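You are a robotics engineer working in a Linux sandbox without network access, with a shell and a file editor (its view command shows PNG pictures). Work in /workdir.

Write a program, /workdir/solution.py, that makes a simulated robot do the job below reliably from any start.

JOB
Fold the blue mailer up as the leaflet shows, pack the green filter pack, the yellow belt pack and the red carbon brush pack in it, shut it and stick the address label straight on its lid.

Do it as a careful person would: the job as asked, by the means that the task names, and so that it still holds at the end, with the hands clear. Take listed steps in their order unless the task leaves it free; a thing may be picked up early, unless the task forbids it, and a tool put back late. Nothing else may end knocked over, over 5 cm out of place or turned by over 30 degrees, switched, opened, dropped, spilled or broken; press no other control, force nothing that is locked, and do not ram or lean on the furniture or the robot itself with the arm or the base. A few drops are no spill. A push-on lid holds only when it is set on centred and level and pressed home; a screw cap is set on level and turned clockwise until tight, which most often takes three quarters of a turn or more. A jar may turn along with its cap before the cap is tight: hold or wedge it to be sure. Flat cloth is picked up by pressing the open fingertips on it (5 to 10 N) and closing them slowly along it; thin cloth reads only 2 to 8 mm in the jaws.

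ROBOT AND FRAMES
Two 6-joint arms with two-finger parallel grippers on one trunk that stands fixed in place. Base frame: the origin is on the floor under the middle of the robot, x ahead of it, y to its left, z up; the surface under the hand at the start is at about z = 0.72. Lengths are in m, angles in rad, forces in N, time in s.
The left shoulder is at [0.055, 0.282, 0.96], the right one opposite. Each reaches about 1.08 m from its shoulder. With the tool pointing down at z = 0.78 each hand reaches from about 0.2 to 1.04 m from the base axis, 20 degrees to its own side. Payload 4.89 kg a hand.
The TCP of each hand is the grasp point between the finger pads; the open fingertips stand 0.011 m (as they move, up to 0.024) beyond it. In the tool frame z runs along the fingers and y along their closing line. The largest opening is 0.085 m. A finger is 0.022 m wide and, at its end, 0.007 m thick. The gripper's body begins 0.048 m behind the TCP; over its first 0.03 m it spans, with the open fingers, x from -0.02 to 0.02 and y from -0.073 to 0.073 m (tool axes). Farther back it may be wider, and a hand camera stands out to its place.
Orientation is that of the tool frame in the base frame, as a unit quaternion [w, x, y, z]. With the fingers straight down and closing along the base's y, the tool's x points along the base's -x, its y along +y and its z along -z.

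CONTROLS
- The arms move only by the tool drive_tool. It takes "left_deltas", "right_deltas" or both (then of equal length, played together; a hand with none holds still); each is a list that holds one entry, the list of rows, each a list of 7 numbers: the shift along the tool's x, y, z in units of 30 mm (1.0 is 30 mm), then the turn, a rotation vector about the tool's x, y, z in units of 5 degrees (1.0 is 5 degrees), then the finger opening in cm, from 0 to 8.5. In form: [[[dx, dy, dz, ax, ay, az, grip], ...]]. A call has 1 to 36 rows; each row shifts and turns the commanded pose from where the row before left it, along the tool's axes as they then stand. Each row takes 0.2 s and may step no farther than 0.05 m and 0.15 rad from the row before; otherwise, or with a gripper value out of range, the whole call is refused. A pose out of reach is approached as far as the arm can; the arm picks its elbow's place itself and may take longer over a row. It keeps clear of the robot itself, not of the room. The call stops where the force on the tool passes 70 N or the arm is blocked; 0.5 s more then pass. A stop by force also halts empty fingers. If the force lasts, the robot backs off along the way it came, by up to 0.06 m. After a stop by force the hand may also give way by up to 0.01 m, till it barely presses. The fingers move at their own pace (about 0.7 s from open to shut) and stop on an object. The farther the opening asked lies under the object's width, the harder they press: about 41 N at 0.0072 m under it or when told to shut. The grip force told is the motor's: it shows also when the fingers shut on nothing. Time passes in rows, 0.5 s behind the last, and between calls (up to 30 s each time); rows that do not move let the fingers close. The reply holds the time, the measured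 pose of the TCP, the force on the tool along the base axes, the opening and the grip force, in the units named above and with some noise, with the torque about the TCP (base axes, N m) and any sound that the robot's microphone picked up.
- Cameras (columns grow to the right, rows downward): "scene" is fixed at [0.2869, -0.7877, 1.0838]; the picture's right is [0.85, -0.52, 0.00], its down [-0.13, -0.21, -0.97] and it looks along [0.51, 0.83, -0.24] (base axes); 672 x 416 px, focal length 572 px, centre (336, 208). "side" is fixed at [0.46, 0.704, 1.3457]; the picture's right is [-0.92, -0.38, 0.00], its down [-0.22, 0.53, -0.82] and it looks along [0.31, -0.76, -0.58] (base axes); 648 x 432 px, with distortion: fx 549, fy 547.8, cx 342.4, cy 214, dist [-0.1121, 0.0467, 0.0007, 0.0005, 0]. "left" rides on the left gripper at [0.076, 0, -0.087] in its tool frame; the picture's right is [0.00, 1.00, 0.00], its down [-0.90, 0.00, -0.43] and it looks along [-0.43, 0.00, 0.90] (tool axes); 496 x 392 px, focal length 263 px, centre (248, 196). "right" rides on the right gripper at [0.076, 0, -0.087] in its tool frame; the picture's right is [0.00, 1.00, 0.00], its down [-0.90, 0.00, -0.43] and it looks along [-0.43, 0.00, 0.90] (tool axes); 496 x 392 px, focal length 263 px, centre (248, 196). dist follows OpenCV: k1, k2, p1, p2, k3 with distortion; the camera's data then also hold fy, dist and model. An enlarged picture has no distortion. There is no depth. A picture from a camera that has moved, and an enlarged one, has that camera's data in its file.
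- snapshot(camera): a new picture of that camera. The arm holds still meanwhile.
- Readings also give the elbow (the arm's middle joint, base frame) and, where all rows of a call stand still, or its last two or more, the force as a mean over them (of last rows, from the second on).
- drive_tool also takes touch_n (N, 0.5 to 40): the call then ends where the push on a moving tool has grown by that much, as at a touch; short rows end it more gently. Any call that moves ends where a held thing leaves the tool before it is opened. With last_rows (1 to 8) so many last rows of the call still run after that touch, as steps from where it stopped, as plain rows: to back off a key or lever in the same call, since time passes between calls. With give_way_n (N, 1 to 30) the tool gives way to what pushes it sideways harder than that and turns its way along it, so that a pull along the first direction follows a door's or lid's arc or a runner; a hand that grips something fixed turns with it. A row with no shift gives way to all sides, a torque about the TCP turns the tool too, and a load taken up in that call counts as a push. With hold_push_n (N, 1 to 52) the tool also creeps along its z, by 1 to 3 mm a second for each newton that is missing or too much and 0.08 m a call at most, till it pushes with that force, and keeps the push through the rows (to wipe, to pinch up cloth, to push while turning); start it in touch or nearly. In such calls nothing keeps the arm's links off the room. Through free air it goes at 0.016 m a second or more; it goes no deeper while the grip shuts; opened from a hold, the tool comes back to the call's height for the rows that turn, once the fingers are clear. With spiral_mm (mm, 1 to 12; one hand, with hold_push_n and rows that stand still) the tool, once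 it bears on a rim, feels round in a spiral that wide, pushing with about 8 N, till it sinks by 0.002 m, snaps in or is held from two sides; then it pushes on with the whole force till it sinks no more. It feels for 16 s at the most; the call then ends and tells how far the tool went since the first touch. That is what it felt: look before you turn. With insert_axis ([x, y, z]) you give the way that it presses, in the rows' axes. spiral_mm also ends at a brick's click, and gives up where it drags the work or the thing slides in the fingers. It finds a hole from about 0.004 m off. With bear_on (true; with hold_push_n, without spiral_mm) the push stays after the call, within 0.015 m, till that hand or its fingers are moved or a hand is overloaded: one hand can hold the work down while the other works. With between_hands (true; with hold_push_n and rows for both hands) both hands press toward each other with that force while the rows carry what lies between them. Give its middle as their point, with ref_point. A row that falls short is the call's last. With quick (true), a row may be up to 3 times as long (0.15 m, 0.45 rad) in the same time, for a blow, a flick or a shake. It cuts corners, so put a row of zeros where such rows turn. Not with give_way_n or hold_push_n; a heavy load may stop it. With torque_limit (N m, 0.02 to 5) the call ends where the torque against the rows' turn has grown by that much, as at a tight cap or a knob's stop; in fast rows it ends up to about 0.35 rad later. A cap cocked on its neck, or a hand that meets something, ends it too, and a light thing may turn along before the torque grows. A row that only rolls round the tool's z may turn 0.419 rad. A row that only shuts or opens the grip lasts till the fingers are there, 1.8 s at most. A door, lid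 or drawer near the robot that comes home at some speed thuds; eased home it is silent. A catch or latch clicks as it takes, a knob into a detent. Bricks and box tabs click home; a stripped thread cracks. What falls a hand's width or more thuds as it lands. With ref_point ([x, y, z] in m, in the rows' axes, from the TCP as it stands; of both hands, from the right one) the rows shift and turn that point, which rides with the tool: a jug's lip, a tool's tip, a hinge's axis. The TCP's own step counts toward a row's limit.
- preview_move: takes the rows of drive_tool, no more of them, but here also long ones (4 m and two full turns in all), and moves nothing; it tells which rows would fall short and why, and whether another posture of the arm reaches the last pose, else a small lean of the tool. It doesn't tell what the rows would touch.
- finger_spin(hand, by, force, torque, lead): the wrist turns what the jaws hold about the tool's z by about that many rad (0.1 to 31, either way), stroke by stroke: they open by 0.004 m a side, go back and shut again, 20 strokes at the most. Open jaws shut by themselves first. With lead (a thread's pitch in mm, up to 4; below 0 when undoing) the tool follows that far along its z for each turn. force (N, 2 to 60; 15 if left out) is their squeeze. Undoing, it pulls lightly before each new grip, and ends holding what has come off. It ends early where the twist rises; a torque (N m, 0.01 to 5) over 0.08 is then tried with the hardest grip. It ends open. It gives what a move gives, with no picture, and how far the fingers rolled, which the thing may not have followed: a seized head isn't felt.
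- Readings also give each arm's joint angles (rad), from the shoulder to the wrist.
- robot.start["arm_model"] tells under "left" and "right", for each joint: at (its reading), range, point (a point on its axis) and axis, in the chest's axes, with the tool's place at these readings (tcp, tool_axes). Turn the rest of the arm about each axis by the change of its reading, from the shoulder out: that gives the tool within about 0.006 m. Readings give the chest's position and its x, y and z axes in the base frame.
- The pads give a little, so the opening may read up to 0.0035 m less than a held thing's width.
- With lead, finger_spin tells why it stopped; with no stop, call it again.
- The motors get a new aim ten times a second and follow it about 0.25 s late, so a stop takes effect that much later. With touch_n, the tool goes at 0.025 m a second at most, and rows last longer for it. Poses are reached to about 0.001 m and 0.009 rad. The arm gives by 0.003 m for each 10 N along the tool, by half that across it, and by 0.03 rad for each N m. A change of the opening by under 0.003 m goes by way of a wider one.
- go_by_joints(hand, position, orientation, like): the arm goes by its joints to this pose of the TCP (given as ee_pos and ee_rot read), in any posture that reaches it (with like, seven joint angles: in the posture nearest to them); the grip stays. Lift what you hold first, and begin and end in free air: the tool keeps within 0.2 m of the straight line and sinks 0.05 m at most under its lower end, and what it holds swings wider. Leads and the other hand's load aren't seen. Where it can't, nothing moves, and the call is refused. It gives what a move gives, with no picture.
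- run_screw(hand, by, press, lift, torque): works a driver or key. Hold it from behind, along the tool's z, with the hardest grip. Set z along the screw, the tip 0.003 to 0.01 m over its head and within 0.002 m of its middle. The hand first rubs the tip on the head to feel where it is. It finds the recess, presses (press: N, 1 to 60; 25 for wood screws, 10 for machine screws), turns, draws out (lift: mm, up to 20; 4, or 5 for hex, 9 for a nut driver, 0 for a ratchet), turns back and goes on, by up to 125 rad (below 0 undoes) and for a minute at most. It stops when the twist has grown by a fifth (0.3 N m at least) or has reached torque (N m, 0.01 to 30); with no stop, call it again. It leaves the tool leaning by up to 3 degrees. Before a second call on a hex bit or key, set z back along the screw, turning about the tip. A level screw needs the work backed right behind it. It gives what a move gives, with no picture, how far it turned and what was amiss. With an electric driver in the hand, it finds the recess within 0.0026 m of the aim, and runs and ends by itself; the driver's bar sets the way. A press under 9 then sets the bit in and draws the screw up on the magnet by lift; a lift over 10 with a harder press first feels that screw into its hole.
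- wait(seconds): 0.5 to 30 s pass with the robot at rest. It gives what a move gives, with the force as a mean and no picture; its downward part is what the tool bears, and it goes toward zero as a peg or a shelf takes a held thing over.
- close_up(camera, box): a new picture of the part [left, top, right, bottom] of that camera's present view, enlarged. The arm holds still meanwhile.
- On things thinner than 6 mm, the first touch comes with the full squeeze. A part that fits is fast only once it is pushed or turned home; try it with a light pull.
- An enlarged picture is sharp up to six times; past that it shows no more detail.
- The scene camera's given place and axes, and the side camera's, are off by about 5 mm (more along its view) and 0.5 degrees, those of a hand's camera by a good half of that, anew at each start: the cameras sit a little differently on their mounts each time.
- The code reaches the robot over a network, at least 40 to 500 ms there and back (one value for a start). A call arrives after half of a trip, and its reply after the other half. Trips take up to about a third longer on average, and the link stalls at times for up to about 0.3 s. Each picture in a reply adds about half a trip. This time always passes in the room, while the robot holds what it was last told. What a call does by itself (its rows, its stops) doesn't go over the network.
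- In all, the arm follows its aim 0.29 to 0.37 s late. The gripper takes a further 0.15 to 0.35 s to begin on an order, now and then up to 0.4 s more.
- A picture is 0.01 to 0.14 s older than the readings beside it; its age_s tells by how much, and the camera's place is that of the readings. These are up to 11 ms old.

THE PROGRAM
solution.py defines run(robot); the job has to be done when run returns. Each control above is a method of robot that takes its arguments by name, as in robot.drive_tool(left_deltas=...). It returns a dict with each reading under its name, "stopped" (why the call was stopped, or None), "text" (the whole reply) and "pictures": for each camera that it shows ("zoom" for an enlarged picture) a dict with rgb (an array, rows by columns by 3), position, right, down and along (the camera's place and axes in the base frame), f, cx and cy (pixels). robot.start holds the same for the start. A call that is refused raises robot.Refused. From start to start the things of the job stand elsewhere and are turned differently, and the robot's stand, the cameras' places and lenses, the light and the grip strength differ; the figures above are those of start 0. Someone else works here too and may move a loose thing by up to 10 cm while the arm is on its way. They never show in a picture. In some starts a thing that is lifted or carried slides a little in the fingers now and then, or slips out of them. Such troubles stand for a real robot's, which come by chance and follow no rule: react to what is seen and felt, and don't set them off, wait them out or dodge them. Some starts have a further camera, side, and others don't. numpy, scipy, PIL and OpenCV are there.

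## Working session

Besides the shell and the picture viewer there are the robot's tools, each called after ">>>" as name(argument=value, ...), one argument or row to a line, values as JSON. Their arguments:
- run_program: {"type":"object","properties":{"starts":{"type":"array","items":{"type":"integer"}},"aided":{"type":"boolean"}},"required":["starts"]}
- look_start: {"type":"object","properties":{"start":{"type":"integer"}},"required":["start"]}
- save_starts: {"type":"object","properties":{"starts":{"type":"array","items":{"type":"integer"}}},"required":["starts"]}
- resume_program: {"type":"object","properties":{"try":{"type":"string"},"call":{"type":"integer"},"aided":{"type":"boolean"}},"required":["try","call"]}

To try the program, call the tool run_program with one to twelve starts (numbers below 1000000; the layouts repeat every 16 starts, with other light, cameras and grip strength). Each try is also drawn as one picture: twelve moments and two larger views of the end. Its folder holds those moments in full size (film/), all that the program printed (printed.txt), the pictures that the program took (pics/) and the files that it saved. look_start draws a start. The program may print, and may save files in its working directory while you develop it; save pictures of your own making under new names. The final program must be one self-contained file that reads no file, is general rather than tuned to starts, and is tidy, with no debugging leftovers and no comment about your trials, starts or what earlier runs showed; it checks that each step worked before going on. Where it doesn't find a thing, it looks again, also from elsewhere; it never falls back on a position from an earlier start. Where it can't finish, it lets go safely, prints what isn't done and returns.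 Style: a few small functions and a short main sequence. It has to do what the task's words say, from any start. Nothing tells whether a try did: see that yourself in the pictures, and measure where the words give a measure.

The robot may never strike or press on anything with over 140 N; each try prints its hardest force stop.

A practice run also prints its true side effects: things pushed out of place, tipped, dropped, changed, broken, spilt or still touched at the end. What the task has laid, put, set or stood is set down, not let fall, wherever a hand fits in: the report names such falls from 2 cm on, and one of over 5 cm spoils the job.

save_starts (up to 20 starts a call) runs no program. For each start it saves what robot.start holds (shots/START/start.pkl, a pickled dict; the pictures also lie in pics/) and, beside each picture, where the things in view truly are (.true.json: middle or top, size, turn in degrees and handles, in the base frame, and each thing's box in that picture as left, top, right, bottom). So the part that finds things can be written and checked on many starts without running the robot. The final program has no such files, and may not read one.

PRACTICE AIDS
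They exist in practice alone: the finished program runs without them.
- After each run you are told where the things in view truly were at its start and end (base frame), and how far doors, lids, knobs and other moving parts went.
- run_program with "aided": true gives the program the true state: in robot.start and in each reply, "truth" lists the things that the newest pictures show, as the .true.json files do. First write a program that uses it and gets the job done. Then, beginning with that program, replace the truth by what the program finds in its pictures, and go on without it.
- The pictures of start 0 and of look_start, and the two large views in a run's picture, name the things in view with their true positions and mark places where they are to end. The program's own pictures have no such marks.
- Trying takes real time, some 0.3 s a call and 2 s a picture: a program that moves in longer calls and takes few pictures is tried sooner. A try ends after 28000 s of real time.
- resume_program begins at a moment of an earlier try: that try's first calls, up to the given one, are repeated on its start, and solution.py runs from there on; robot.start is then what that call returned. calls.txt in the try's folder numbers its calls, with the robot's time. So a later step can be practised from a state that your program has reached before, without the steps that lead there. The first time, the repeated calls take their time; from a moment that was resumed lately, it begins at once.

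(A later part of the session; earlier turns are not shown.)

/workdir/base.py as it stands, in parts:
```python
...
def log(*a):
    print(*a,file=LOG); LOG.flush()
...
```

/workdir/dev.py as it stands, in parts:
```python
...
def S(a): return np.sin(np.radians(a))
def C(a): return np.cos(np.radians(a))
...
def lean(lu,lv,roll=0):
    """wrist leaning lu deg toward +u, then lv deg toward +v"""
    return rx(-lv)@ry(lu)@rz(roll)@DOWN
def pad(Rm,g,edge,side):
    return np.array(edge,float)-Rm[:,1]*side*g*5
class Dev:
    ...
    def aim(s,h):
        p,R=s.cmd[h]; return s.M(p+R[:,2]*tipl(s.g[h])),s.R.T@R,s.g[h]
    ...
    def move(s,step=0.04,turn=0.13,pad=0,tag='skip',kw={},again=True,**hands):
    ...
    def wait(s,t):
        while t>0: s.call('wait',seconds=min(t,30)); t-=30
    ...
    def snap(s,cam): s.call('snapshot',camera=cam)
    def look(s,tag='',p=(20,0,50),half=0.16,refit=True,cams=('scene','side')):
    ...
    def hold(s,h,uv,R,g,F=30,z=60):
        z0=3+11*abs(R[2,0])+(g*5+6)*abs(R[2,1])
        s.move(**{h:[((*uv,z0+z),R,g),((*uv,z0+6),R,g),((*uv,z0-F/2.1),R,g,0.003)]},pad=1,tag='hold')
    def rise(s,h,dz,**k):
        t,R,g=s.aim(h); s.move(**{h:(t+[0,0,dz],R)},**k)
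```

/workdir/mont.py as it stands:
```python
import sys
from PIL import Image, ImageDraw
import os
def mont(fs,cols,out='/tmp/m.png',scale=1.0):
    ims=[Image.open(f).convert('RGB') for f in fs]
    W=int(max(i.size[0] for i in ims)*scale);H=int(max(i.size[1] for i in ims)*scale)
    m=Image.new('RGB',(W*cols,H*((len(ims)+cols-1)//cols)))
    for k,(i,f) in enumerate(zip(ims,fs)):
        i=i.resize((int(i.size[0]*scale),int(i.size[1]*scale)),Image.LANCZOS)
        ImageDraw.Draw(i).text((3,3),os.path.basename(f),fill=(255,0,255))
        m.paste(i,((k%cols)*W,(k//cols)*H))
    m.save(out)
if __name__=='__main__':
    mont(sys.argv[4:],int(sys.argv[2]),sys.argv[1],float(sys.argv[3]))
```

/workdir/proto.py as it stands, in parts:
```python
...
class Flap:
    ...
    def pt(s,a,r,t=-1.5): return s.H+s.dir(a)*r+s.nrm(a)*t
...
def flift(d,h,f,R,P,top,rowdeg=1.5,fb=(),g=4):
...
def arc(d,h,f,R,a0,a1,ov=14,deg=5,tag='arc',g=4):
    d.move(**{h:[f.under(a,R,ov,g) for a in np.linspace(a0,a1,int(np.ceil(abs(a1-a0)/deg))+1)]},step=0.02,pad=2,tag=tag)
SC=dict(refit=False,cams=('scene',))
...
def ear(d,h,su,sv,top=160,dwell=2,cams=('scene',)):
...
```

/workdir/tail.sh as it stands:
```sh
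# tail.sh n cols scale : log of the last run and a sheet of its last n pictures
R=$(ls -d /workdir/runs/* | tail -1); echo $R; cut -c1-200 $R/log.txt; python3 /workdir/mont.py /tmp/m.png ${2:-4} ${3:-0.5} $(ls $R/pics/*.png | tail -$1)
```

>>> resume_program(
  try="021_start0",
  call=62,
  aided=true,
)

```text
start 0: the program ran to its end; ended at 250 s after 17 calls; force stops 0; side effects: spares mailer left inner is still touched; picture: runs/022_start0/film.png
truly, at the start (base frame, m): blue mailer middle [0.676, -0.041, 0.721], turned -92.0 degrees; green filter pack middle [0.752, 0.267, 0.729], turned -176.0 degrees; blue mailer inside top [0.68, -0.041, 0.723], turned -92.0 degrees; yellow belt pack middle [0.934, 0.267, 0.728], turned 32.0 degrees; red carbon brush pack middle [0.905, 0.148, 0.729], turned -23.0 degrees; address label middle [0.806, -0.305, 0.795], turned -128.0 degrees; blue mailer left inner wall middle [0.684, 0.158, 0.721], turned to 0.0 degrees (shut 90.0, open 0.0); blue mailer left wall top middle [0.683, 0.124, 0.721], turned to 0.0 degrees (shut 90.0, open 0.0); blue mailer left outer wall middle [0.682, 0.089, 0.721], turned to -0.0 degrees (shut 90.0, open 0.0); blue mailer left front ear middle [0.597, 0.081, 0.721], turned to -0.0 degrees (shut 90.0, open 0.0); blue mailer right inner wall middle [0.667, -0.239, 0.721], turned to 0.0 degrees (shut 90.0, open 0.0); blue mailer right wall top middle [0.669, -0.205, 0.721], turned to 0.0 degrees (shut 90.0, open 0.0); blue mailer left back ear middle [0.765, 0.074, 0.721], turned to 0.0 degrees (shut 90.0, open 0.0); label feeder middle [0.844, -0.335, 0.757], turned -128.0 degrees; blue mailer right outer wall middle [0.67, -0.17, 0.721], turned to -0.0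 degrees (shut 90.0, open 0.0); blue mailer right front ear middle [0.587, -0.155, 0.721], turned to -0.0 degrees (shut 90.0, open 0.0)
truly, at the end (base frame, m): blue mailer middle [0.663, -0.035, 0.722], turned -90.0 degrees; green filter pack middle [0.752, 0.267, 0.729], turned -176.0 degrees; blue mailer inside top [0.667, -0.035, 0.723], turned -90.0 degrees; yellow belt pack middle [0.934, 0.267, 0.728], turned 32.0 degrees; red carbon brush pack middle [0.905, 0.148, 0.729], turned -23.0 degrees; address label middle [0.806, -0.305, 0.795], turned -128.0 degrees; blue mailer left inner wall middle [0.664, 0.164, 0.721], turned to 0.7 degrees (shut 90.0, open 0.0); blue mailer left wall top middle [0.664, 0.13, 0.721], turned to -0.6 degrees (shut 90.0, open 0.0); blue mailer left outer wall middle [0.664, 0.095, 0.722], turned to -0.0 degrees (shut 90.0, open 0.0); blue mailer right lid wing middle [0.75, -0.146, 0.831], turned to 0.5 degrees (shut 90.0, open 0.0); blue mailer right inner wall middle [0.661, -0.234, 0.722], turned to -0.0 degrees (shut 90.0, open 0.0); blue mailer right wall top middle [0.661, -0.2, 0.722], turned to -0.0 degrees (shut 90.0, open 0.0); blue mailer right back ear middle [0.703, -0.133, 0.757], turned to 83.5 degrees (shut 90.0, open 0.0); blue mailer left back ear middle [0.727, 0.083, 0.75], turned to -1.4 degrees (shut 90.0, open 0.0); blue mailer left front ear middle [0.601, 0.084, 0.75], turned to -0.0 degrees (shut 90.0, open 0.0); blue mailer right outer wall middle [0.662, -0.165, 0.722], turned to 0.1 degrees (shut 90.0, open 0.0)
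truly, parts that move: blue mailer left inner wall turns from 90 (shut) to 0 (open) degrees: 0 at the start, -0.1 to 0.7 on the way, 0.7 at the end; blue mailer left wall top turns from 90 (shut) to 0 (open) degrees: 0 at the start, -0.6 to 0 on the way, -0.6 at the end; blue mailer left outer wall turns from 90 (shut) to 0 (open) degrees: -0 at the start, -0 to 1.9 on the way, -0 at the end; blue mailer left front ear turns from 90 (shut) to 0 (open) degrees: -0 at the start, -0 to -0 on the way, -0 at the end; blue mailer right inner wall turns from 90 (shut) to 0 (open) degrees: 0 at the start, 0 to 0 on the way, -0 at the end; blue mailer right wall top turns from 90 (shut) to 0 (open) degrees: 0 at the start, 0 to 0 on the way, -0 at the end; blue mailer left back ear turns from 90 (shut) to 0 (open) degrees: 0 at the start, -3.3 to 0.1 on the way, -1.4 at the end; blue mailer right outer wall turns from 90 (shut) to 0 (open) degrees: -0 at the start, -0 to 0.1 on the way, 0.1 at the end
```

```bash
cd /workdir && ./tail.sh 6 3 0.6
```

```text
/workdir/runs/022_start0
#65 t=226.8 ear 90 R tip[ -29.7 -103.2   17.2] F[-1.  -0.5  0.1] g0.0
   #66 ANG  (bw~79) (fw~79) RFE=84 | base [0. 0. 2.] -91.0 0 real 110
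#67 t=229.9 ear 160 R tip[-34.4 -65.3  14.7] F[ 1.2 -1.4  0.9] g0.0
   #68 ANG  (bw~79) FW=73 RFE=161 | base [0. 0. 2.] -91.0 0 real 119
   #71 ANG  (bw~79) (fw~73) RFE=92 | base [0. 0. 2.] -91.0 0 real 131
#73 t=241.2 ear 90 R tip[  24.9 -103.7   16.1] F[ 1.5 -0.4 -0.6] g0.0
   #74 ANG  (bw~77) RBE=81 RFE=92 | base [1. 3. 2.] -90.0 0 real 149
#75 t=244.3 ear 160 R tip[ 29.6 -65.9  14.8] F[-1.4 -0.   0.8] g0.0
   #76 ANG  BW=72 RBE=147 RFE=92 | base [1. 3. 2.] -90.0 0 real 156
   #79 ANG  (bw~71) (fw~73) RBE=84 | base [1. 3. 2.] -90.0 0 real 166
```

View /tmp/m.png

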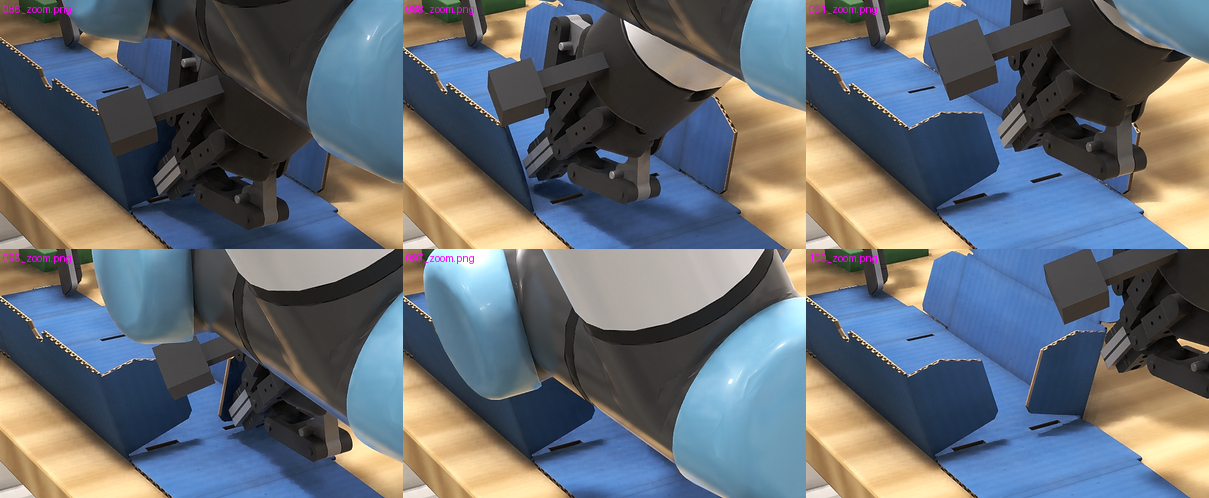

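```bash
cd /workdir
cat >> proto.py <<'EOF'
def side1(d,h,sg,cams=('scene',)):
    f=Flap((0,sg*165.5),sg*90,65); R=lean(0,sg*7,0)
    out=flift(d,h,f,R,8,58,fb=(10,32),rowdeg=2); d.move(**{h:out})
    d.look(p=(0,sg*150,30),half=0.09,cams=cams)
def side2(d,h,sg,cams=('scene',)):
    L=dict(p=(0,sg*100,55),half=0.09,refit=False,cams=cams)
    def W(x,z,tilt,g):   # (x,z): inner finger's inner tip corner
        R=lean(0,sg*tilt,0); return (np.array([-6,sg*x,z])+sg*R[:,1]*(g*5+6.5),R,g)
    big=lambda a:W(98.5+110*C(a),1.5+110*S(a),np.interp(a,[0,30,100],[38,38,5]),0)
    small=lambda b:W(93+47*C(b)+2*S(b),65.2+47*S(b)-2*C(b),np.interp(b,[110,150],[5,0]),np.interp(b,[110,165],[0,5]))
    w=big(4.5); d.move(**{h:[(w[0]+[0,sg*35,50],w[1],0),(w[0]+[0,sg*35,0],w[1]),(*w,0.008)]},pad=1,tag='in')
    for a,b in ((4.5,60),(60,100)):
        d.move(**{h:[big(x) for x in np.linspace(a,b,int((b-a)/5)+1)]},pad=1,tag=f'big {b}'); d.look(**L)
    for a,b in ((110,145),(145,180)):
        d.move(**{h:[small(x) for x in np.linspace(a,b,int((b-a)/5)+1)]},pad=2,tag=f'small {b}'); d.look(**L)
    R=lean(0,0,0); P=lambda g,z:(np.array([-6,sg*(101.5-g*5),z]),R,g)
    d.move(**{h:P(5,32)},step=0.005,pad=2,tag='down'); d.look(**L)
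    for gs in ((4.5,4,3.5,3,2.5),(2.1,1.7,1.3),(0.8,)):
        d.move(**{h:[P(g,32) for g in gs for _ in (0,1)]},pad=3,tag=f'pinch {gs[-1]}'); d.look(**L)
    d.move(**{h:[(P(1,32)[0],R,3)]*4+[(P(1,32)[0]+Z*70,R,3)]},pad=2,tag='open'); d.look(**{**L,'cams':('scene','side')})
EOF
cat > solution.py <<'EOF'
exec(open('/workdir/dev.py').read()); exec(open('/workdir/proto.py').read())
def run(robot):
    d=Dev(robot,(22,79))
    d.rise('left',100); R=lean(0,0,0)
    d.move(left=((-3,100,100),R,7.5),right=((0,-220,90),lean(0,-7,0),4)); d.hold('left',(-3,100),R,7.5,F=24,z=50)
    d.look(cams=('scene',))
    side1(d,'right',-1); side2(d,'right',-1)
EOF
```

```text
(no output)
```

>>> resume_program(
  try="022_start0",
  call=79,
  aided=true,
)

```text
start 0: the program ran to its end; ended at 305 s after 32 calls; force stops 0; side effects: spares mailer is still touched; spares mailer left side is still touched; picture: runs/023_start0/film.png
truly, at the start (base frame, m): blue mailer middle [0.676, -0.041, 0.721], turned -92.0 degrees; green filter pack middle [0.752, 0.267, 0.729], turned -176.0 degrees; blue mailer inside top [0.68, -0.041, 0.723], turned -92.0 degrees; yellow belt pack middle [0.934, 0.267, 0.728], turned 32.0 degrees; red carbon brush pack middle [0.905, 0.148, 0.729], turned -23.0 degrees; address label middle [0.806, -0.305, 0.795], turned -128.0 degrees; blue mailer left inner wall middle [0.684, 0.158, 0.721], turned to 0.0 degrees (shut 90.0, open 0.0); blue mailer left wall top middle [0.683, 0.124, 0.721], turned to 0.0 degrees (shut 90.0, open 0.0); blue mailer left outer wall middle [0.682, 0.089, 0.721], turned to -0.0 degrees (shut 90.0, open 0.0); blue mailer left front ear middle [0.597, 0.081, 0.721], turned to -0.0 degrees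 (shut 90.0, open 0.0); blue mailer right inner wall middle [0.667, -0.239, 0.721], turned to 0.0 degrees (shut 90.0, open 0.0); blue mailer right wall top middle [0.669, -0.205, 0.721], turned to 0.0 degrees (shut 90.0, open 0.0); blue mailer left back ear middle [0.765, 0.074, 0.721], turned to 0.0 degrees (shut 90.0, open 0.0); label feeder middle [0.844, -0.335, 0.757], turned -128.0 degrees; blue mailer right outer wall middle [0.67, -0.17, 0.721], turned to -0.0 degrees (shut 90.0, open 0.0); blue mailer right front ear middle [0.587, -0.155, 0.721], turned to -0.0 degrees (shut 90.0, open 0.0)
truly, at the end (base frame, m): blue mailer middle [0.664, -0.041, 0.721], turned -90.0 degrees; green filter pack middle [0.752, 0.267, 0.729], turned -176.0 degrees; blue mailer inside top [0.668, -0.041, 0.723], turned -90.0 degrees; yellow belt pack middle [0.934, 0.267, 0.728], turned 32.0 degrees; red carbon brush pack middle [0.905, 0.148, 0.729], turned -23.0 degrees; address label middle [0.806, -0.305, 0.795], turned -128.0 degrees; blue mailer left outer wall middle [0.665, 0.089, 0.721], turned to -0.0 degrees (shut 90.0, open 0.0); blue mailer right inner wall middle [0.663, -0.158, 0.798], turned to 68.5 degrees (shut 90.0, open 0.0); blue mailer left front ear middle [0.603, 0.078, 0.75], turned to -0.0 degrees (shut 90.0, open 0.0); blue mailer left wall top middle [0.666, 0.123, 0.721], turned to 0.4 degrees (shut 90.0, open 0.0); blue mailer left back ear middle [0.728, 0.077, 0.75], turned to -1.3 degrees (shut 90.0, open 0.0); blue mailer right wall top middle [0.663, -0.18, 0.774], turned to 18.1 degrees (shut 90.0, open 0.0); blue mailer right front ear middle [0.624, -0.137, 0.757], turned to 87.6 degrees (shut 90.0, open 0.0); blue mailer right lid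 wing middle [0.75, -0.152, 0.832], turned to 0.5 degrees (shut 90.0, open 0.0); blue mailer left inner wall middle [0.666, 0.158, 0.722], turned to 0.5 degrees (shut 90.0, open 0.0); blue mailer right back ear middle [0.704, -0.139, 0.757], turned to 83.5 degrees (shut 90.0, open 0.0)
truly, parts that move: blue mailer left inner wall turns from 90 (shut) to 0 (open) degrees: 0 at the start, 0 to 0.7 on the way, 0.5 at the end; blue mailer left wall top turns from 90 (shut) to 0 (open) degrees: 0 at the start, -0.6 to 0.4 on the way, 0.4 at the end; blue mailer left outer wall turns from 90 (shut) to 0 (open) degrees: -0 at the start, -0 to 0.2 on the way, -0 at the end; blue mailer left front ear turns from 90 (shut) to 0 (open) degrees: -0 at the start, -0 to -0 on the way, -0 at the end; blue mailer right inner wall turns from 90 (shut) to 0 (open) degrees: 0 at the start, 0 to 121.6 on the way, 68.5 at the end; blue mailer right wall top turns from 90 (shut) to 0 (open) degrees: 0 at the start, 0 to 37.6 on the way, 18.1 at the end; blue mailer left back ear turns from 90 (shut) to 0 (open) degrees: 0 at the start, -1.4 to 0 on the way, -1.3 at the end; blue mailer right outer wall turns from 90 (shut) to 0 (open) degrees: -0 at the start, -0 to 93.3 on the way, 89.7 at the end
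```

```bash
cd /workdir && ./tail.sh 12 4 0.5
```

```text
/workdir/runs/023_start0
   (held thing left) stopped in row 3 (left hand): the held t
#83 t=258.8 hold L tip[-3.7 97.9  3. ] F[-6.2  1.7 23.8] g77.4
   #84 ANG  BW=72 FW=73 | base [1. 3. 1.] -90.0 0 real 89
#85 t=261.3 down R tip[  -2.  -219.6    3.1] F[-0.9  0.4  2.6] g39.9
#86 t=263.6 push R tip[  -1.6 -208.4    2.9] F[-0.6 -6.5  4.8] g40.9
      a=0 rr=58.8 radial 6.5 tangential -4.8
#87 t=266.1 lift 10 R tip[  -1.4 -206.5   15.4] F[ 1.3 -8.8  0. ] g40.9
      a=10 rr=57.8 radial 8.7 tangential 1.5
#88 t=269.8 lift 32 R tip[  -1.5 -198.1   38.3] F[ 0.2 -5.5  1.8] g40.9
      a=32 rr=58.3 radial 5.6 tangential 1.4
#89 t=273.9 lift 58 R tip[  -1.4 -178.1   57.7] F[-0.8 -2.3  2. ] g40.3
   #91 ANG  BW=72 FW=73 RIW=16 RWT=4 | base [-0.  0.  1.] -90.0 0 real 124
#92 t=278.4 in R tip[  -8.4 -214.6    7. ] F[-0.4 -0.9  0. ] g0.0
#93 t=281.7 big 60 R tip[  -7.9 -161.    95.7] F[-0.2 -0.8  0.3] g0.0
   #94 ANG  (bw~70) FW=73 RIW=32 ROW=41 RWT=14 | base [-0. -0.  1.] -90.0 0 real 141
#95 t=284.6 big 100 R tip[ -8.7 -86.9 110.1] F[-0.1 -0.4  1. ] g0.0
   #96 ANG  (bw~70) (fw~74) RFE=92 RIW=33 ROW=79 RWT=15 | base [-0. -0.  1.] -90.0 0 real 149
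#97 t=287.5 small 145 R tip[ -8.4 -78.6  95.2] F[-0.8 -0.7  0.7] g32.5
   #98 ANG  (bw~70) (fw~74) RBE=95 RFE=96 RIW=39 ROW=92 RWT=18 | base [1. 0. 1.] -90.0 0 real 156
#99 t=290.4 small 180 R tip[ -7.4 -77.7  69.1] F[-0.2 -0.8  1.5] g49.6
   #100 ANG  (bw~70) (fw~74) RBE=100 RFE=101 RIW=68 ROW=93 RWT=22 | base [1. 0. 1.] -90.0 0 real 163
#101 t=293.3 down R tip[ -8.2 -77.4  34.1] F[-0.9 -0.9  1.6] g50.2
   #102 ANG  (bw~70) FW=73 RBE=92 RFE=92 RIW=111 ROW=91 RWT=19 | base [1. 0. 1.] -90.0 0 real 169
#103 t=296.8 pinch 2.5 R tip[ -7.8 -87.1  33.5] F[-0.   7.4  0.6] g29.0
   #104 ANG  (bw~70) (fw~75) RBE=90 RFE=89 RIW=121 ROW=90 RWT=26 | base [ 1. -2.  1.] -90.0 0 real 178
#105 t=299.5 pinch 1.3 R tip[ -8.4 -92.1  33.3] F[1.5 9.3 0.4] g25.3
   #106 ANG  (bw~70) (fw~75) RBE=89 RFE=89 RIW=118 ROW=90 RWT=35 | base [ 1. -5.  1.] -91.0 0 real 184
#107 t=301.9 pinch 0.8 R tip[ -7.7 -94.2  33.5] F[1.6 9.6 0.1] g24.0
   #108 ANG  (bw~70) (fw~75) RBE=89 RFE=89 RIW=117 ROW=90 RWT=38 | base [ 1. -6.  1.] -90.0 0 real 189
#109 t=304.4 open R tip[ -9.3 -96.7 103.7] F[-0.6 -0.  -0.2] g30.0
   #111 ANG  (bw~70) (fw~75) RBE=84 RFE=88 RIW=68 RWT=18 | base [ 1. -6.  1.] -90.0 0 real 194
```

View /tmp/m.png

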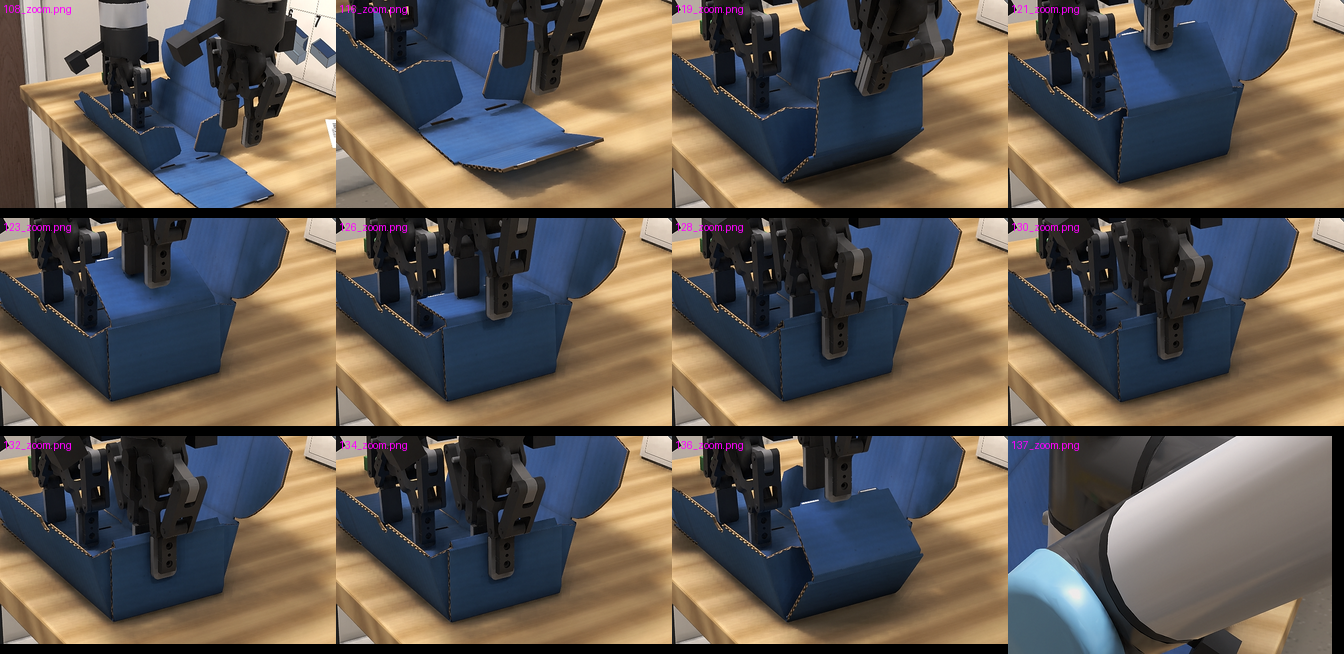

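```bash
cd /workdir
cat > solution.py <<'EOF'
exec(open('/workdir/dev.py').read()); exec(open('/workdir/proto.py').read())
def run(robot):
    d=Dev(robot,(23,107))
    L=dict(p=(-35,-95,45),half=0.045,refit=False,cams=('scene',))
    def st(tag): log('     grip',d.st['right_gripper_force'],d.st['right_finger_gap']); d.look(tag,**L)
    st('stalled')
    d.rise('left',110); t,R,g=d.aim('right')
    d.move(right=(t+[0,8,0],R,0),pad=5,tag='shut'); st('shut')
    d.look(cams=('scene','left')); d.snap('right')
    RL=lean(-15,20,0)
    d.move(left=[((-100,20,110),RL,0),((-100,20,45),RL,0),((-80,20,45),RL,0)])
    d.move(left=((-66,20,45),RL,0),step=0.004,pad=2,tag='front in'); st('front in')
    t,R,g=d.aim('right'); d.move(right=(t-Z*10,R,0),step=0.002,pad=2,tag='press'); st('press')
    d.move(left=((-90,20,45),RL,0),step=0.01,pad=2,tag='front off'); st('front off')
EOF
```

```text
(no output)
```

>>> resume_program(
  try="023_start0",
  call=107,
  aided=true,
)

```text
start 0: the program ran to its end; ended at 316 s after 15 calls; force stops 0; side effects: spares mailer right side is still touched; spares mailer right inner is still touched; picture: runs/024_start0/film.png
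truly, at the start (base frame, m): blue mailer middle [0.676, -0.041, 0.721], turned -92.0 degrees; green filter pack middle [0.752, 0.267, 0.729], turned -176.0 degrees; blue mailer inside top [0.68, -0.041, 0.723], turned -92.0 degrees; yellow belt pack middle [0.934, 0.267, 0.728], turned 32.0 degrees; red carbon brush pack middle [0.905, 0.148, 0.729], turned -23.0 degrees; address label middle [0.806, -0.305, 0.795], turned -128.0 degrees; blue mailer left inner wall middle [0.684, 0.158, 0.721], turned to 0.0 degrees (shut 90.0, open 0.0); blue mailer left wall top middle [0.683, 0.124, 0.721], turned to 0.0 degrees (shut 90.0, open 0.0); blue mailer left outer wall middle [0.682, 0.089, 0.721], turned to -0.0 degrees (shut 90.0, open 0.0); blue mailer left front ear middle [0.597, 0.081, 0.721], turned to -0.0 degrees (shut 90.0, open 0.0); blue mailer right inner wall middle [0.667, -0.239, 0.721], turned to 0.0 degrees (shut 90.0, open 0.0); blue mailer right wall top middle [0.669, -0.205, 0.721], turned to 0.0 degrees (shut 90.0, open 0.0); blue mailer left back ear middle [0.765, 0.074, 0.721], turned to 0.0 degrees (shut 90.0, open 0.0); label feeder middle [0.844, -0.335, 0.757], turned -128.0 degrees; blue mailer right outer wall middle [0.67, -0.17, 0.721], turned to -0.0 degrees (shut 90.0, open 0.0); blue mailer right front ear middle [0.587, -0.155, 0.721], turned to -0.0 degrees (shut 90.0, open 0.0)
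truly, at the end (base frame, m): blue mailer middle [0.669, -0.037, 0.721], turned -91.0 degrees; green filter pack middle [0.752, 0.267, 0.729], turned -176.0 degrees; blue mailer inside top [0.673, -0.037, 0.723], turned -91.0 degrees; yellow belt pack middle [0.934, 0.267, 0.728], turned 32.0 degrees; red carbon brush pack middle [0.905, 0.148, 0.729], turned -23.0 degrees; address label middle [0.806, -0.305, 0.795], turned -128.0 degrees; blue mailer right wall top middle [0.667, -0.133, 0.787], turned to 42.6 degrees (shut 90.0, open 0.0); blue mailer right inner wall middle [0.667, -0.119, 0.761], turned to 116.4 degrees (shut 90.0, open 0.0); blue mailer right outer wall middle [0.667, -0.135, 0.753], turned to 89.7 degrees (shut 90.0, open 0.0); blue mailer right front ear middle [0.629, -0.131, 0.756], turned to 89.4 degrees (shut 90.0, open 0.0); blue mailer right back ear middle [0.706, -0.133, 0.757], turned to 89.4 degrees (shut 90.0, open 0.0); blue mailer front wall middle [0.608, -0.035, 0.752], turned to 75.7 degrees (shut 90.0, open 0.0); blue mailer left front ear middle [0.611, 0.083, 0.751], turned to -0.0 degrees (shut 90.0, open 0.0); blue mailer right lid wing middle [0.75, -0.149, 0.833], turned to 0.5 degrees (shut 90.0, open 0.0); blue mailer back wall middle [0.731, -0.038, 0.752], turned to 74.4 degrees (shut 90.0, open 0.0); blue mailer lid middle [0.753, -0.039, 0.832], turned to 0.8 degrees (shut 90.0, open 0.0)
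truly, parts that move: blue mailer left inner wall turns from 90 (shut) to 0 (open) degrees: 0 at the start, 0 to 0.7 on the way, 0.5 at the end; blue mailer left wall top turns from 90 (shut) to 0 (open) degrees: 0 at the start, -0.6 to 0.4 on the way, 0.4 at the end; blue mailer left outer wall turns from 90 (shut) to 0 (open) degrees: -0 at the start, -0 to 0.2 on the way, 0.2 at the end; blue mailer left front ear turns from 90 (shut) to 0 (open) degrees: -0 at the start, -0 to -0 on the way, -0 at the end; blue mailer right inner wall turns from 90 (shut) to 0 (open) degrees: 0 at the start, 0 to 121.6 on the way, 116.4 at the end; blue mailer right wall top turns from 90 (shut) to 0 (open) degrees: 0 at the start, 0 to 42.6 on the way, 42.6 at the end; blue mailer left back ear turns from 90 (shut) to 0 (open) degrees: 0 at the start, -1.4 to 0 on the way, -1.3 at the end; blue mailer right outer wall turns from 90 (shut) to 0 (open) degrees: -0 at the start, -0 to 93.3 on the way, 89.7 at the end
```

```bash
cd /workdir && ./tail.sh 8 4 0.6
```

```text
/workdir/runs/024_start0
     grip 38.6 0.024
   #108 ANG stalled (bw~70) (fw~75) RBE=89 RFE=89 RIW=117 ROW=90 RWT=38 | base [ 1. -6.  1.] -90.0 0 real 105
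   (held thing left) stopped in row 3 (left hand): the held t
#111 t=306.4 shut R tip[ -7.2 -89.1  33.4] F[-0.5  1.5 -0.7] g23.6
     grip 36.9 0.0236
   #112 ANG shut (bw~70) FW=74 RBE=89 RFE=89 RIW=116 ROW=90 RWT=39 | base [ 2. -1.  2.] -90.0 0 real 114
   #114 ANG  (bw~70) FW=74 RBE=89 RFE=89 RIW=116 ROW=90 RWT=39 | base [ 2. -1.  2.] -90.0 0 real 115
#117 t=311.2 front in L tip[-71.1  20.3  46.1] F[-10.5   3.2   4.5] g0.0
     grip 32.8 0.0233
   #118 ANG front in BW=74 FW=75 RBE=89 RFE=89 RIW=116 ROW=90 RWT=40 | base [ 7. -2.  2.] -93.0 0 real 128
#119 t=313.7 press R tip[ -5.2 -90.5  33.2] F[ 4.1 -4.2 20.5] g22.4
     grip 37.9 0.0224
   #120 ANG press BW=74 FW=75 RBE=89 RFE=89 RIW=116 ROW=90 RWT=41 | base [ 7. -2.  1.] -93.0 0 real 134
#121 t=315.6 front off L tip[-91.9  18.9  45.1] F[-0.1  0.1 -0.9] g0.0
     grip 35.5 0.0216
   #122 ANG front off BW=74 FW=76 RBE=89 RFE=89 RIW=116 ROW=90 RWT=42 | base [ 4. -1.  1.] -91.0 0 real 138
```

View /tmp/m.png

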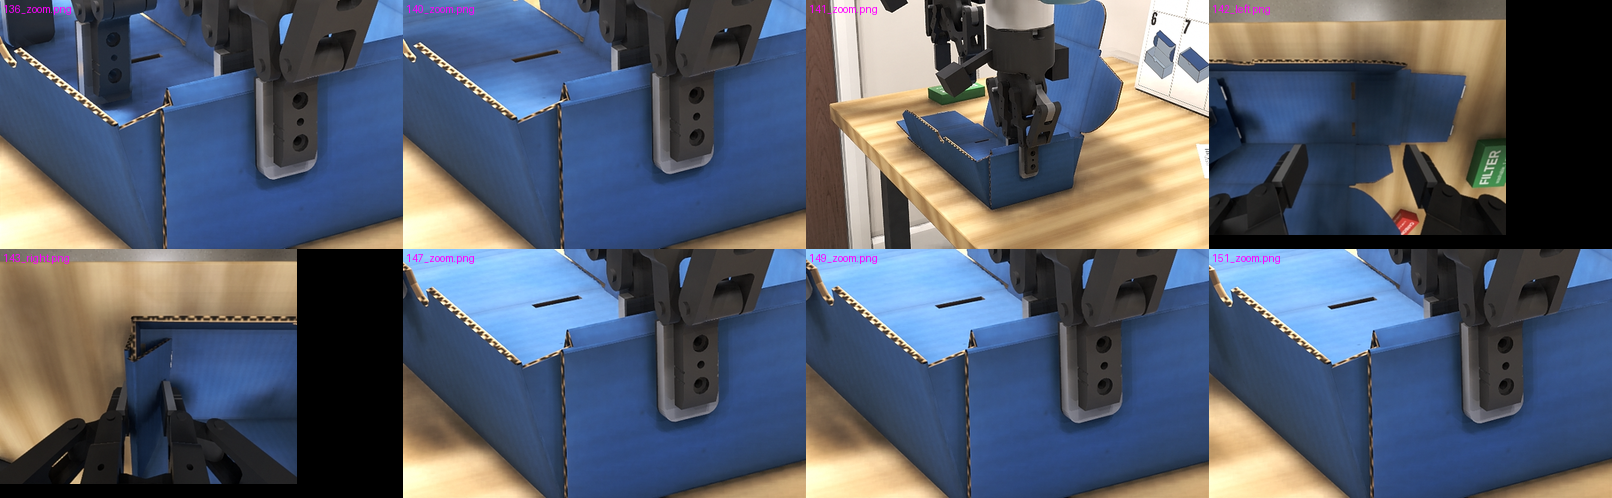

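```bash
cd /workdir
cat > solution.py <<'EOF'
exec(open('/workdir/dev.py').read()); exec(open('/workdir/proto.py').read())
def run(robot):
    d=Dev(robot,(19,19))
    f=Flap((-53.7,-35),180,63); R=lean(-45,0,90); L=dict(p=(-40,0,30),half=0.11,**SC)
    def cyc(top,dw,a0=100):
        arc(d,'right',f,R,a0,top,deg=7); d.look(f'at {top}',**L); d.wait(dw)
        arc(d,'right',f,R,top,62,deg=10); d.look('rest',**L)
    cyc(140,3,139); cyc(140,3,62); cyc(140,15,62); cyc(146,10,62); cyc(151,10,62); cyc(156,10,62)
    # push it outward, then nudge it back
    g=4; t=f.pt(70,52,1.5)
    d.move(right=[(pad(lean(0,0,90),4,t+Z*40,-1)+[25,0,0],lean(0,0,90),4),(pad(lean(0,0,90),4,t,-1)+[25,0,0],lean(0,0,90),4),(pad(lean(0,0,90),4,t,-1),lean(0,0,90),4,0.005)],pad=2,tag='out'); d.look('out',**L)
    d.move(right=(pad(lean(0,0,90),4,t,-1)+[22,0,0],lean(0,0,90),4,0.005),pad=2); d.look('rest',**L)
    d.move(right=(pad(lean(0,0,90),4,f.pt(93,52),1),lean(0,0,90),4,0.005),pad=2); d.look('nudged',**L); d.wait(3)
    d.move(right=(pad(lean(0,0,90),4,f.pt(72,52),1),lean(0,0,90),4,0.005),pad=2); d.look('rest',**L)
EOF
```

```text
(no output)
```

>>> resume_program(
  try="019_start0",
  call=19,
  aided=true,
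)

```text
start 0: the program ran to its end; ended at 152 s after 39 calls; force stops 0; side effects: spares mailer is still touched; spares mailer back is still touched; picture: runs/025_start0/film.png
truly, at the start (base frame, m): blue mailer middle [0.676, -0.041, 0.721], turned -92.0 degrees; green filter pack middle [0.752, 0.267, 0.729], turned -176.0 degrees; blue mailer inside top [0.68, -0.041, 0.723], turned -92.0 degrees; yellow belt pack middle [0.934, 0.267, 0.728], turned 32.0 degrees; red carbon brush pack middle [0.905, 0.148, 0.729], turned -23.0 degrees; address label middle [0.806, -0.305, 0.795], turned -128.0 degrees; blue mailer left inner wall middle [0.684, 0.158, 0.721], turned to 0.0 degrees (shut 90.0, open 0.0); blue mailer left wall top middle [0.683, 0.124, 0.721], turned to 0.0 degrees (shut 90.0, open 0.0); blue mailer left outer wall middle [0.682, 0.089, 0.721], turned to -0.0 degrees (shut 90.0, open 0.0); blue mailer left front ear middle [0.597, 0.081, 0.721], turned to -0.0 degrees (shut 90.0, open 0.0); blue mailer right inner wall middle [0.667, -0.239, 0.721], turned to 0.0 degrees (shut 90.0, open 0.0); blue mailer right wall top middle [0.669, -0.205, 0.721], turned to 0.0 degrees (shut 90.0, open 0.0); blue mailer left back ear middle [0.765, 0.074, 0.721], turned to 0.0 degrees (shut 90.0, open 0.0); label feeder middle [0.844, -0.335, 0.757], turned -128.0 degrees; blue mailer right outer wall middle [0.67, -0.17, 0.721], turned to -0.0 degrees (shut 90.0, open 0.0); blue mailer right front ear middle [0.587, -0.155, 0.721], turned to -0.0 degrees (shut 90.0, open 0.0)
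truly, at the end (base frame, m): blue mailer middle [0.663, -0.04, 0.721], turned -91.0 degrees; green filter pack middle [0.752, 0.267, 0.729], turned -176.0 degrees; blue mailer inside top [0.667, -0.04, 0.723], turned -91.0 degrees; yellow belt pack middle [0.934, 0.267, 0.728], turned 32.0 degrees; red carbon brush pack middle [0.905, 0.148, 0.729], turned -23.0 degrees; address label middle [0.806, -0.305, 0.795], turned -128.0 degrees; blue mailer back wall middle [0.748, -0.041, 0.721], turned to -0.0 degrees (shut 90.0, open 0.0); blue mailer front wall middle [0.607, -0.038, 0.753], turned to 85.7 degrees (shut 90.0, open 0.0); blue mailer left back ear middle [0.749, 0.077, 0.722], turned to 0.1 degrees (shut 90.0, open 0.0); blue mailer right front ear middle [0.601, -0.157, 0.751], turned to -8.5 degrees (shut 90.0, open 0.0); blue mailer lid middle [0.831, -0.043, 0.721], turned to 0.0 degrees (shut 90.0, open 0.0); blue mailer left outer wall middle [0.666, 0.09, 0.722], turned to 0.1 degrees (shut 90.0, open 0.0); blue mailer right outer wall middle [0.66, -0.17, 0.722], turned to 0.0 degrees (shut 90.0, open 0.0); blue mailer left lid wing middle [0.834, 0.067, 0.722], turned to 0.1 degrees (shut 90.0, open 0.0); blue mailer left front ear middle [0.606, 0.08, 0.751], turned to -8.5 degrees (shut 90.0, open 0.0); blue mailer left wall top middle [0.666, 0.125, 0.722], turned to -0.1 degrees (shut 90.0, open 0.0)
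truly, parts that move: blue mailer left inner wall turns from 90 (shut) to 0 (open) degrees: 0 at the start, 0 to 0 on the way, 0 at the end; blue mailer left wall top turns from 90 (shut) to 0 (open) degrees: 0 at the start, -0.1 to 0 on the way, -0.1 at the end; blue mailer left outer wall turns from 90 (shut) to 0 (open) degrees: -0 at the start, -0 to 0.8 on the way, 0.1 at the end; blue mailer left front ear turns from 90 (shut) to 0 (open) degrees: -0 at the start, -20.7 to -0 on the way, -8.5 at the end; blue mailer right inner wall turns from 90 (shut) to 0 (open) degrees: 0 at the start, 0 to 0 on the way, 0 at the end; blue mailer right wall top turns from 90 (shut) to 0 (open) degrees: 0 at the start, 0 to 0 on the way, -0 at the end; blue mailer left back ear turns from 90 (shut) to 0 (open) degrees: 0 at the start, 0 to 0.1 on the way, 0.1 at the end; blue mailer right outer wall turns from 90 (shut) to 0 (open) degrees: -0 at the start, -0 to 0.2 on the way, 0 at the end
```

```bash
cd /workdir && ./tail.sh 8 4 0.5
```

```text
/workdir/runs/025_start0
#20 t=42.2 arc R tip[ -4.  -33.8  49.5] F[-1.7 -1.7  3.3] g40.5
   #21 ANG at 140 (bw~1) FW=132 | base [4. 0. 1.] -92.0 0 real 66
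#23 t=48.9 arc R tip[-63.8 -34.5  57.3] F[ 0.6 -0.7  0.5] g40.0
   #24 ANG rest (bw~1) FW=78 | base [4. 0. 1.] -92.0 0 real 77
#25 t=52.8 arc R tip[ -4.1 -34.8  49.6] F[-1.8  1.1  3.2] g40.3
   #26 ANG at 140 (bw~1) FW=133 | base [4. 0. 1.] -92.0 0 real 85
#28 t=59.5 arc R tip[-64.5 -34.8  58.7] F[ 0.2  0.8 -0.1] g40.1
   #29 ANG rest (bw~1) FW=79 | base [4. 0. 1.] -92.0 0 real 97
#30 t=63.4 arc R tip[ -3.3 -34.3  49.6] F[-2.4  1.2  3.7] g40.3
   #31 ANG at 140 (bw~1) FW=134 | base [4. 0. 1.] -92.0 0 real 104
#33 t=82.1 arc R tip[-64.5 -34.   58.8] F[-0.3  0.6 -0.5] g40.0
   #34 ANG rest (bw~1) FW=80 | base [4. 0. 1.] -92.0 0 real 133
#35 t=86.0 arc R tip[ -2.1 -34.6  46.5] F[-3.4  0.4  4.4] g40.9
   #36 ANG at 146 (bw~1) FW=137 LFE=-5 RFE=-5 | base [4. 0. 1.] -92.0 0 real 140
#38 t=99.9 arc R tip[-63.9 -34.2  58.9] F[-0.5 -0.2 -0.4] g39.8
   #39 ANG rest (bw~1) FW=82 | base [4. 0. 1.] -92.0 0 real 158
#40 t=104.0 arc R tip[ -0.6 -34.   43.4] F[-7.6 -0.7  6.1] g41.2
   #41 ANG at 151 (bw~1) FW=141 LFE=-12 RFE=-12 | base [4. 0. 1.] -92.0 0 real 165
#43 t=117.9 arc R tip[-63.4 -34.5  58.5] F[-1.  -0.5 -0.6] g39.9
   #44 ANG rest (bw~1) FW=84 | base [4. 0. 1.] -92.0 0 real 190
#45 t=122.2 arc R tip[ -0.2 -34.   39.4] F[-11.3   2.6   5.9] g41.6
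   #46 ANG at 156 (bw~1) FW=143 LFE=-17 RFE=-17 | base [ 5. -1.  1.] -91.0 0 real 199
#48 t=136.3 arc R tip[-62.7 -34.2  60.1] F[-0.9 -0.4  0.3] g40.2
   #49 ANG rest (bw~1) FW=86 LFE=-8 RFE=-8 | base [ 5. -1.  1.] -91.0 0 real 223
#50 t=140.4 out R tip[-90.8 -34.3  51.5] F[-0.1 -0.2  0.3] g40.2
   #51 ANG out (bw~1) FW=64 RFE=-8 | base [ 5. -1.  1.] -91.0 0 real 230
   #53 ANG rest (bw~1) FW=69 RFE=-8 | base [ 5. -1.  1.] -91.0 0 real 235
   #55 ANG nudged (bw~1) FW=86 LFE=-8 RFE=-8 | base [ 5. -1.  1.] -91.0 0 real 241
   #58 ANG rest (bw~1) FW=86 LFE=-8 RFE=-8 | base [ 5. -1.  1.] -91.0 0 real 251
```

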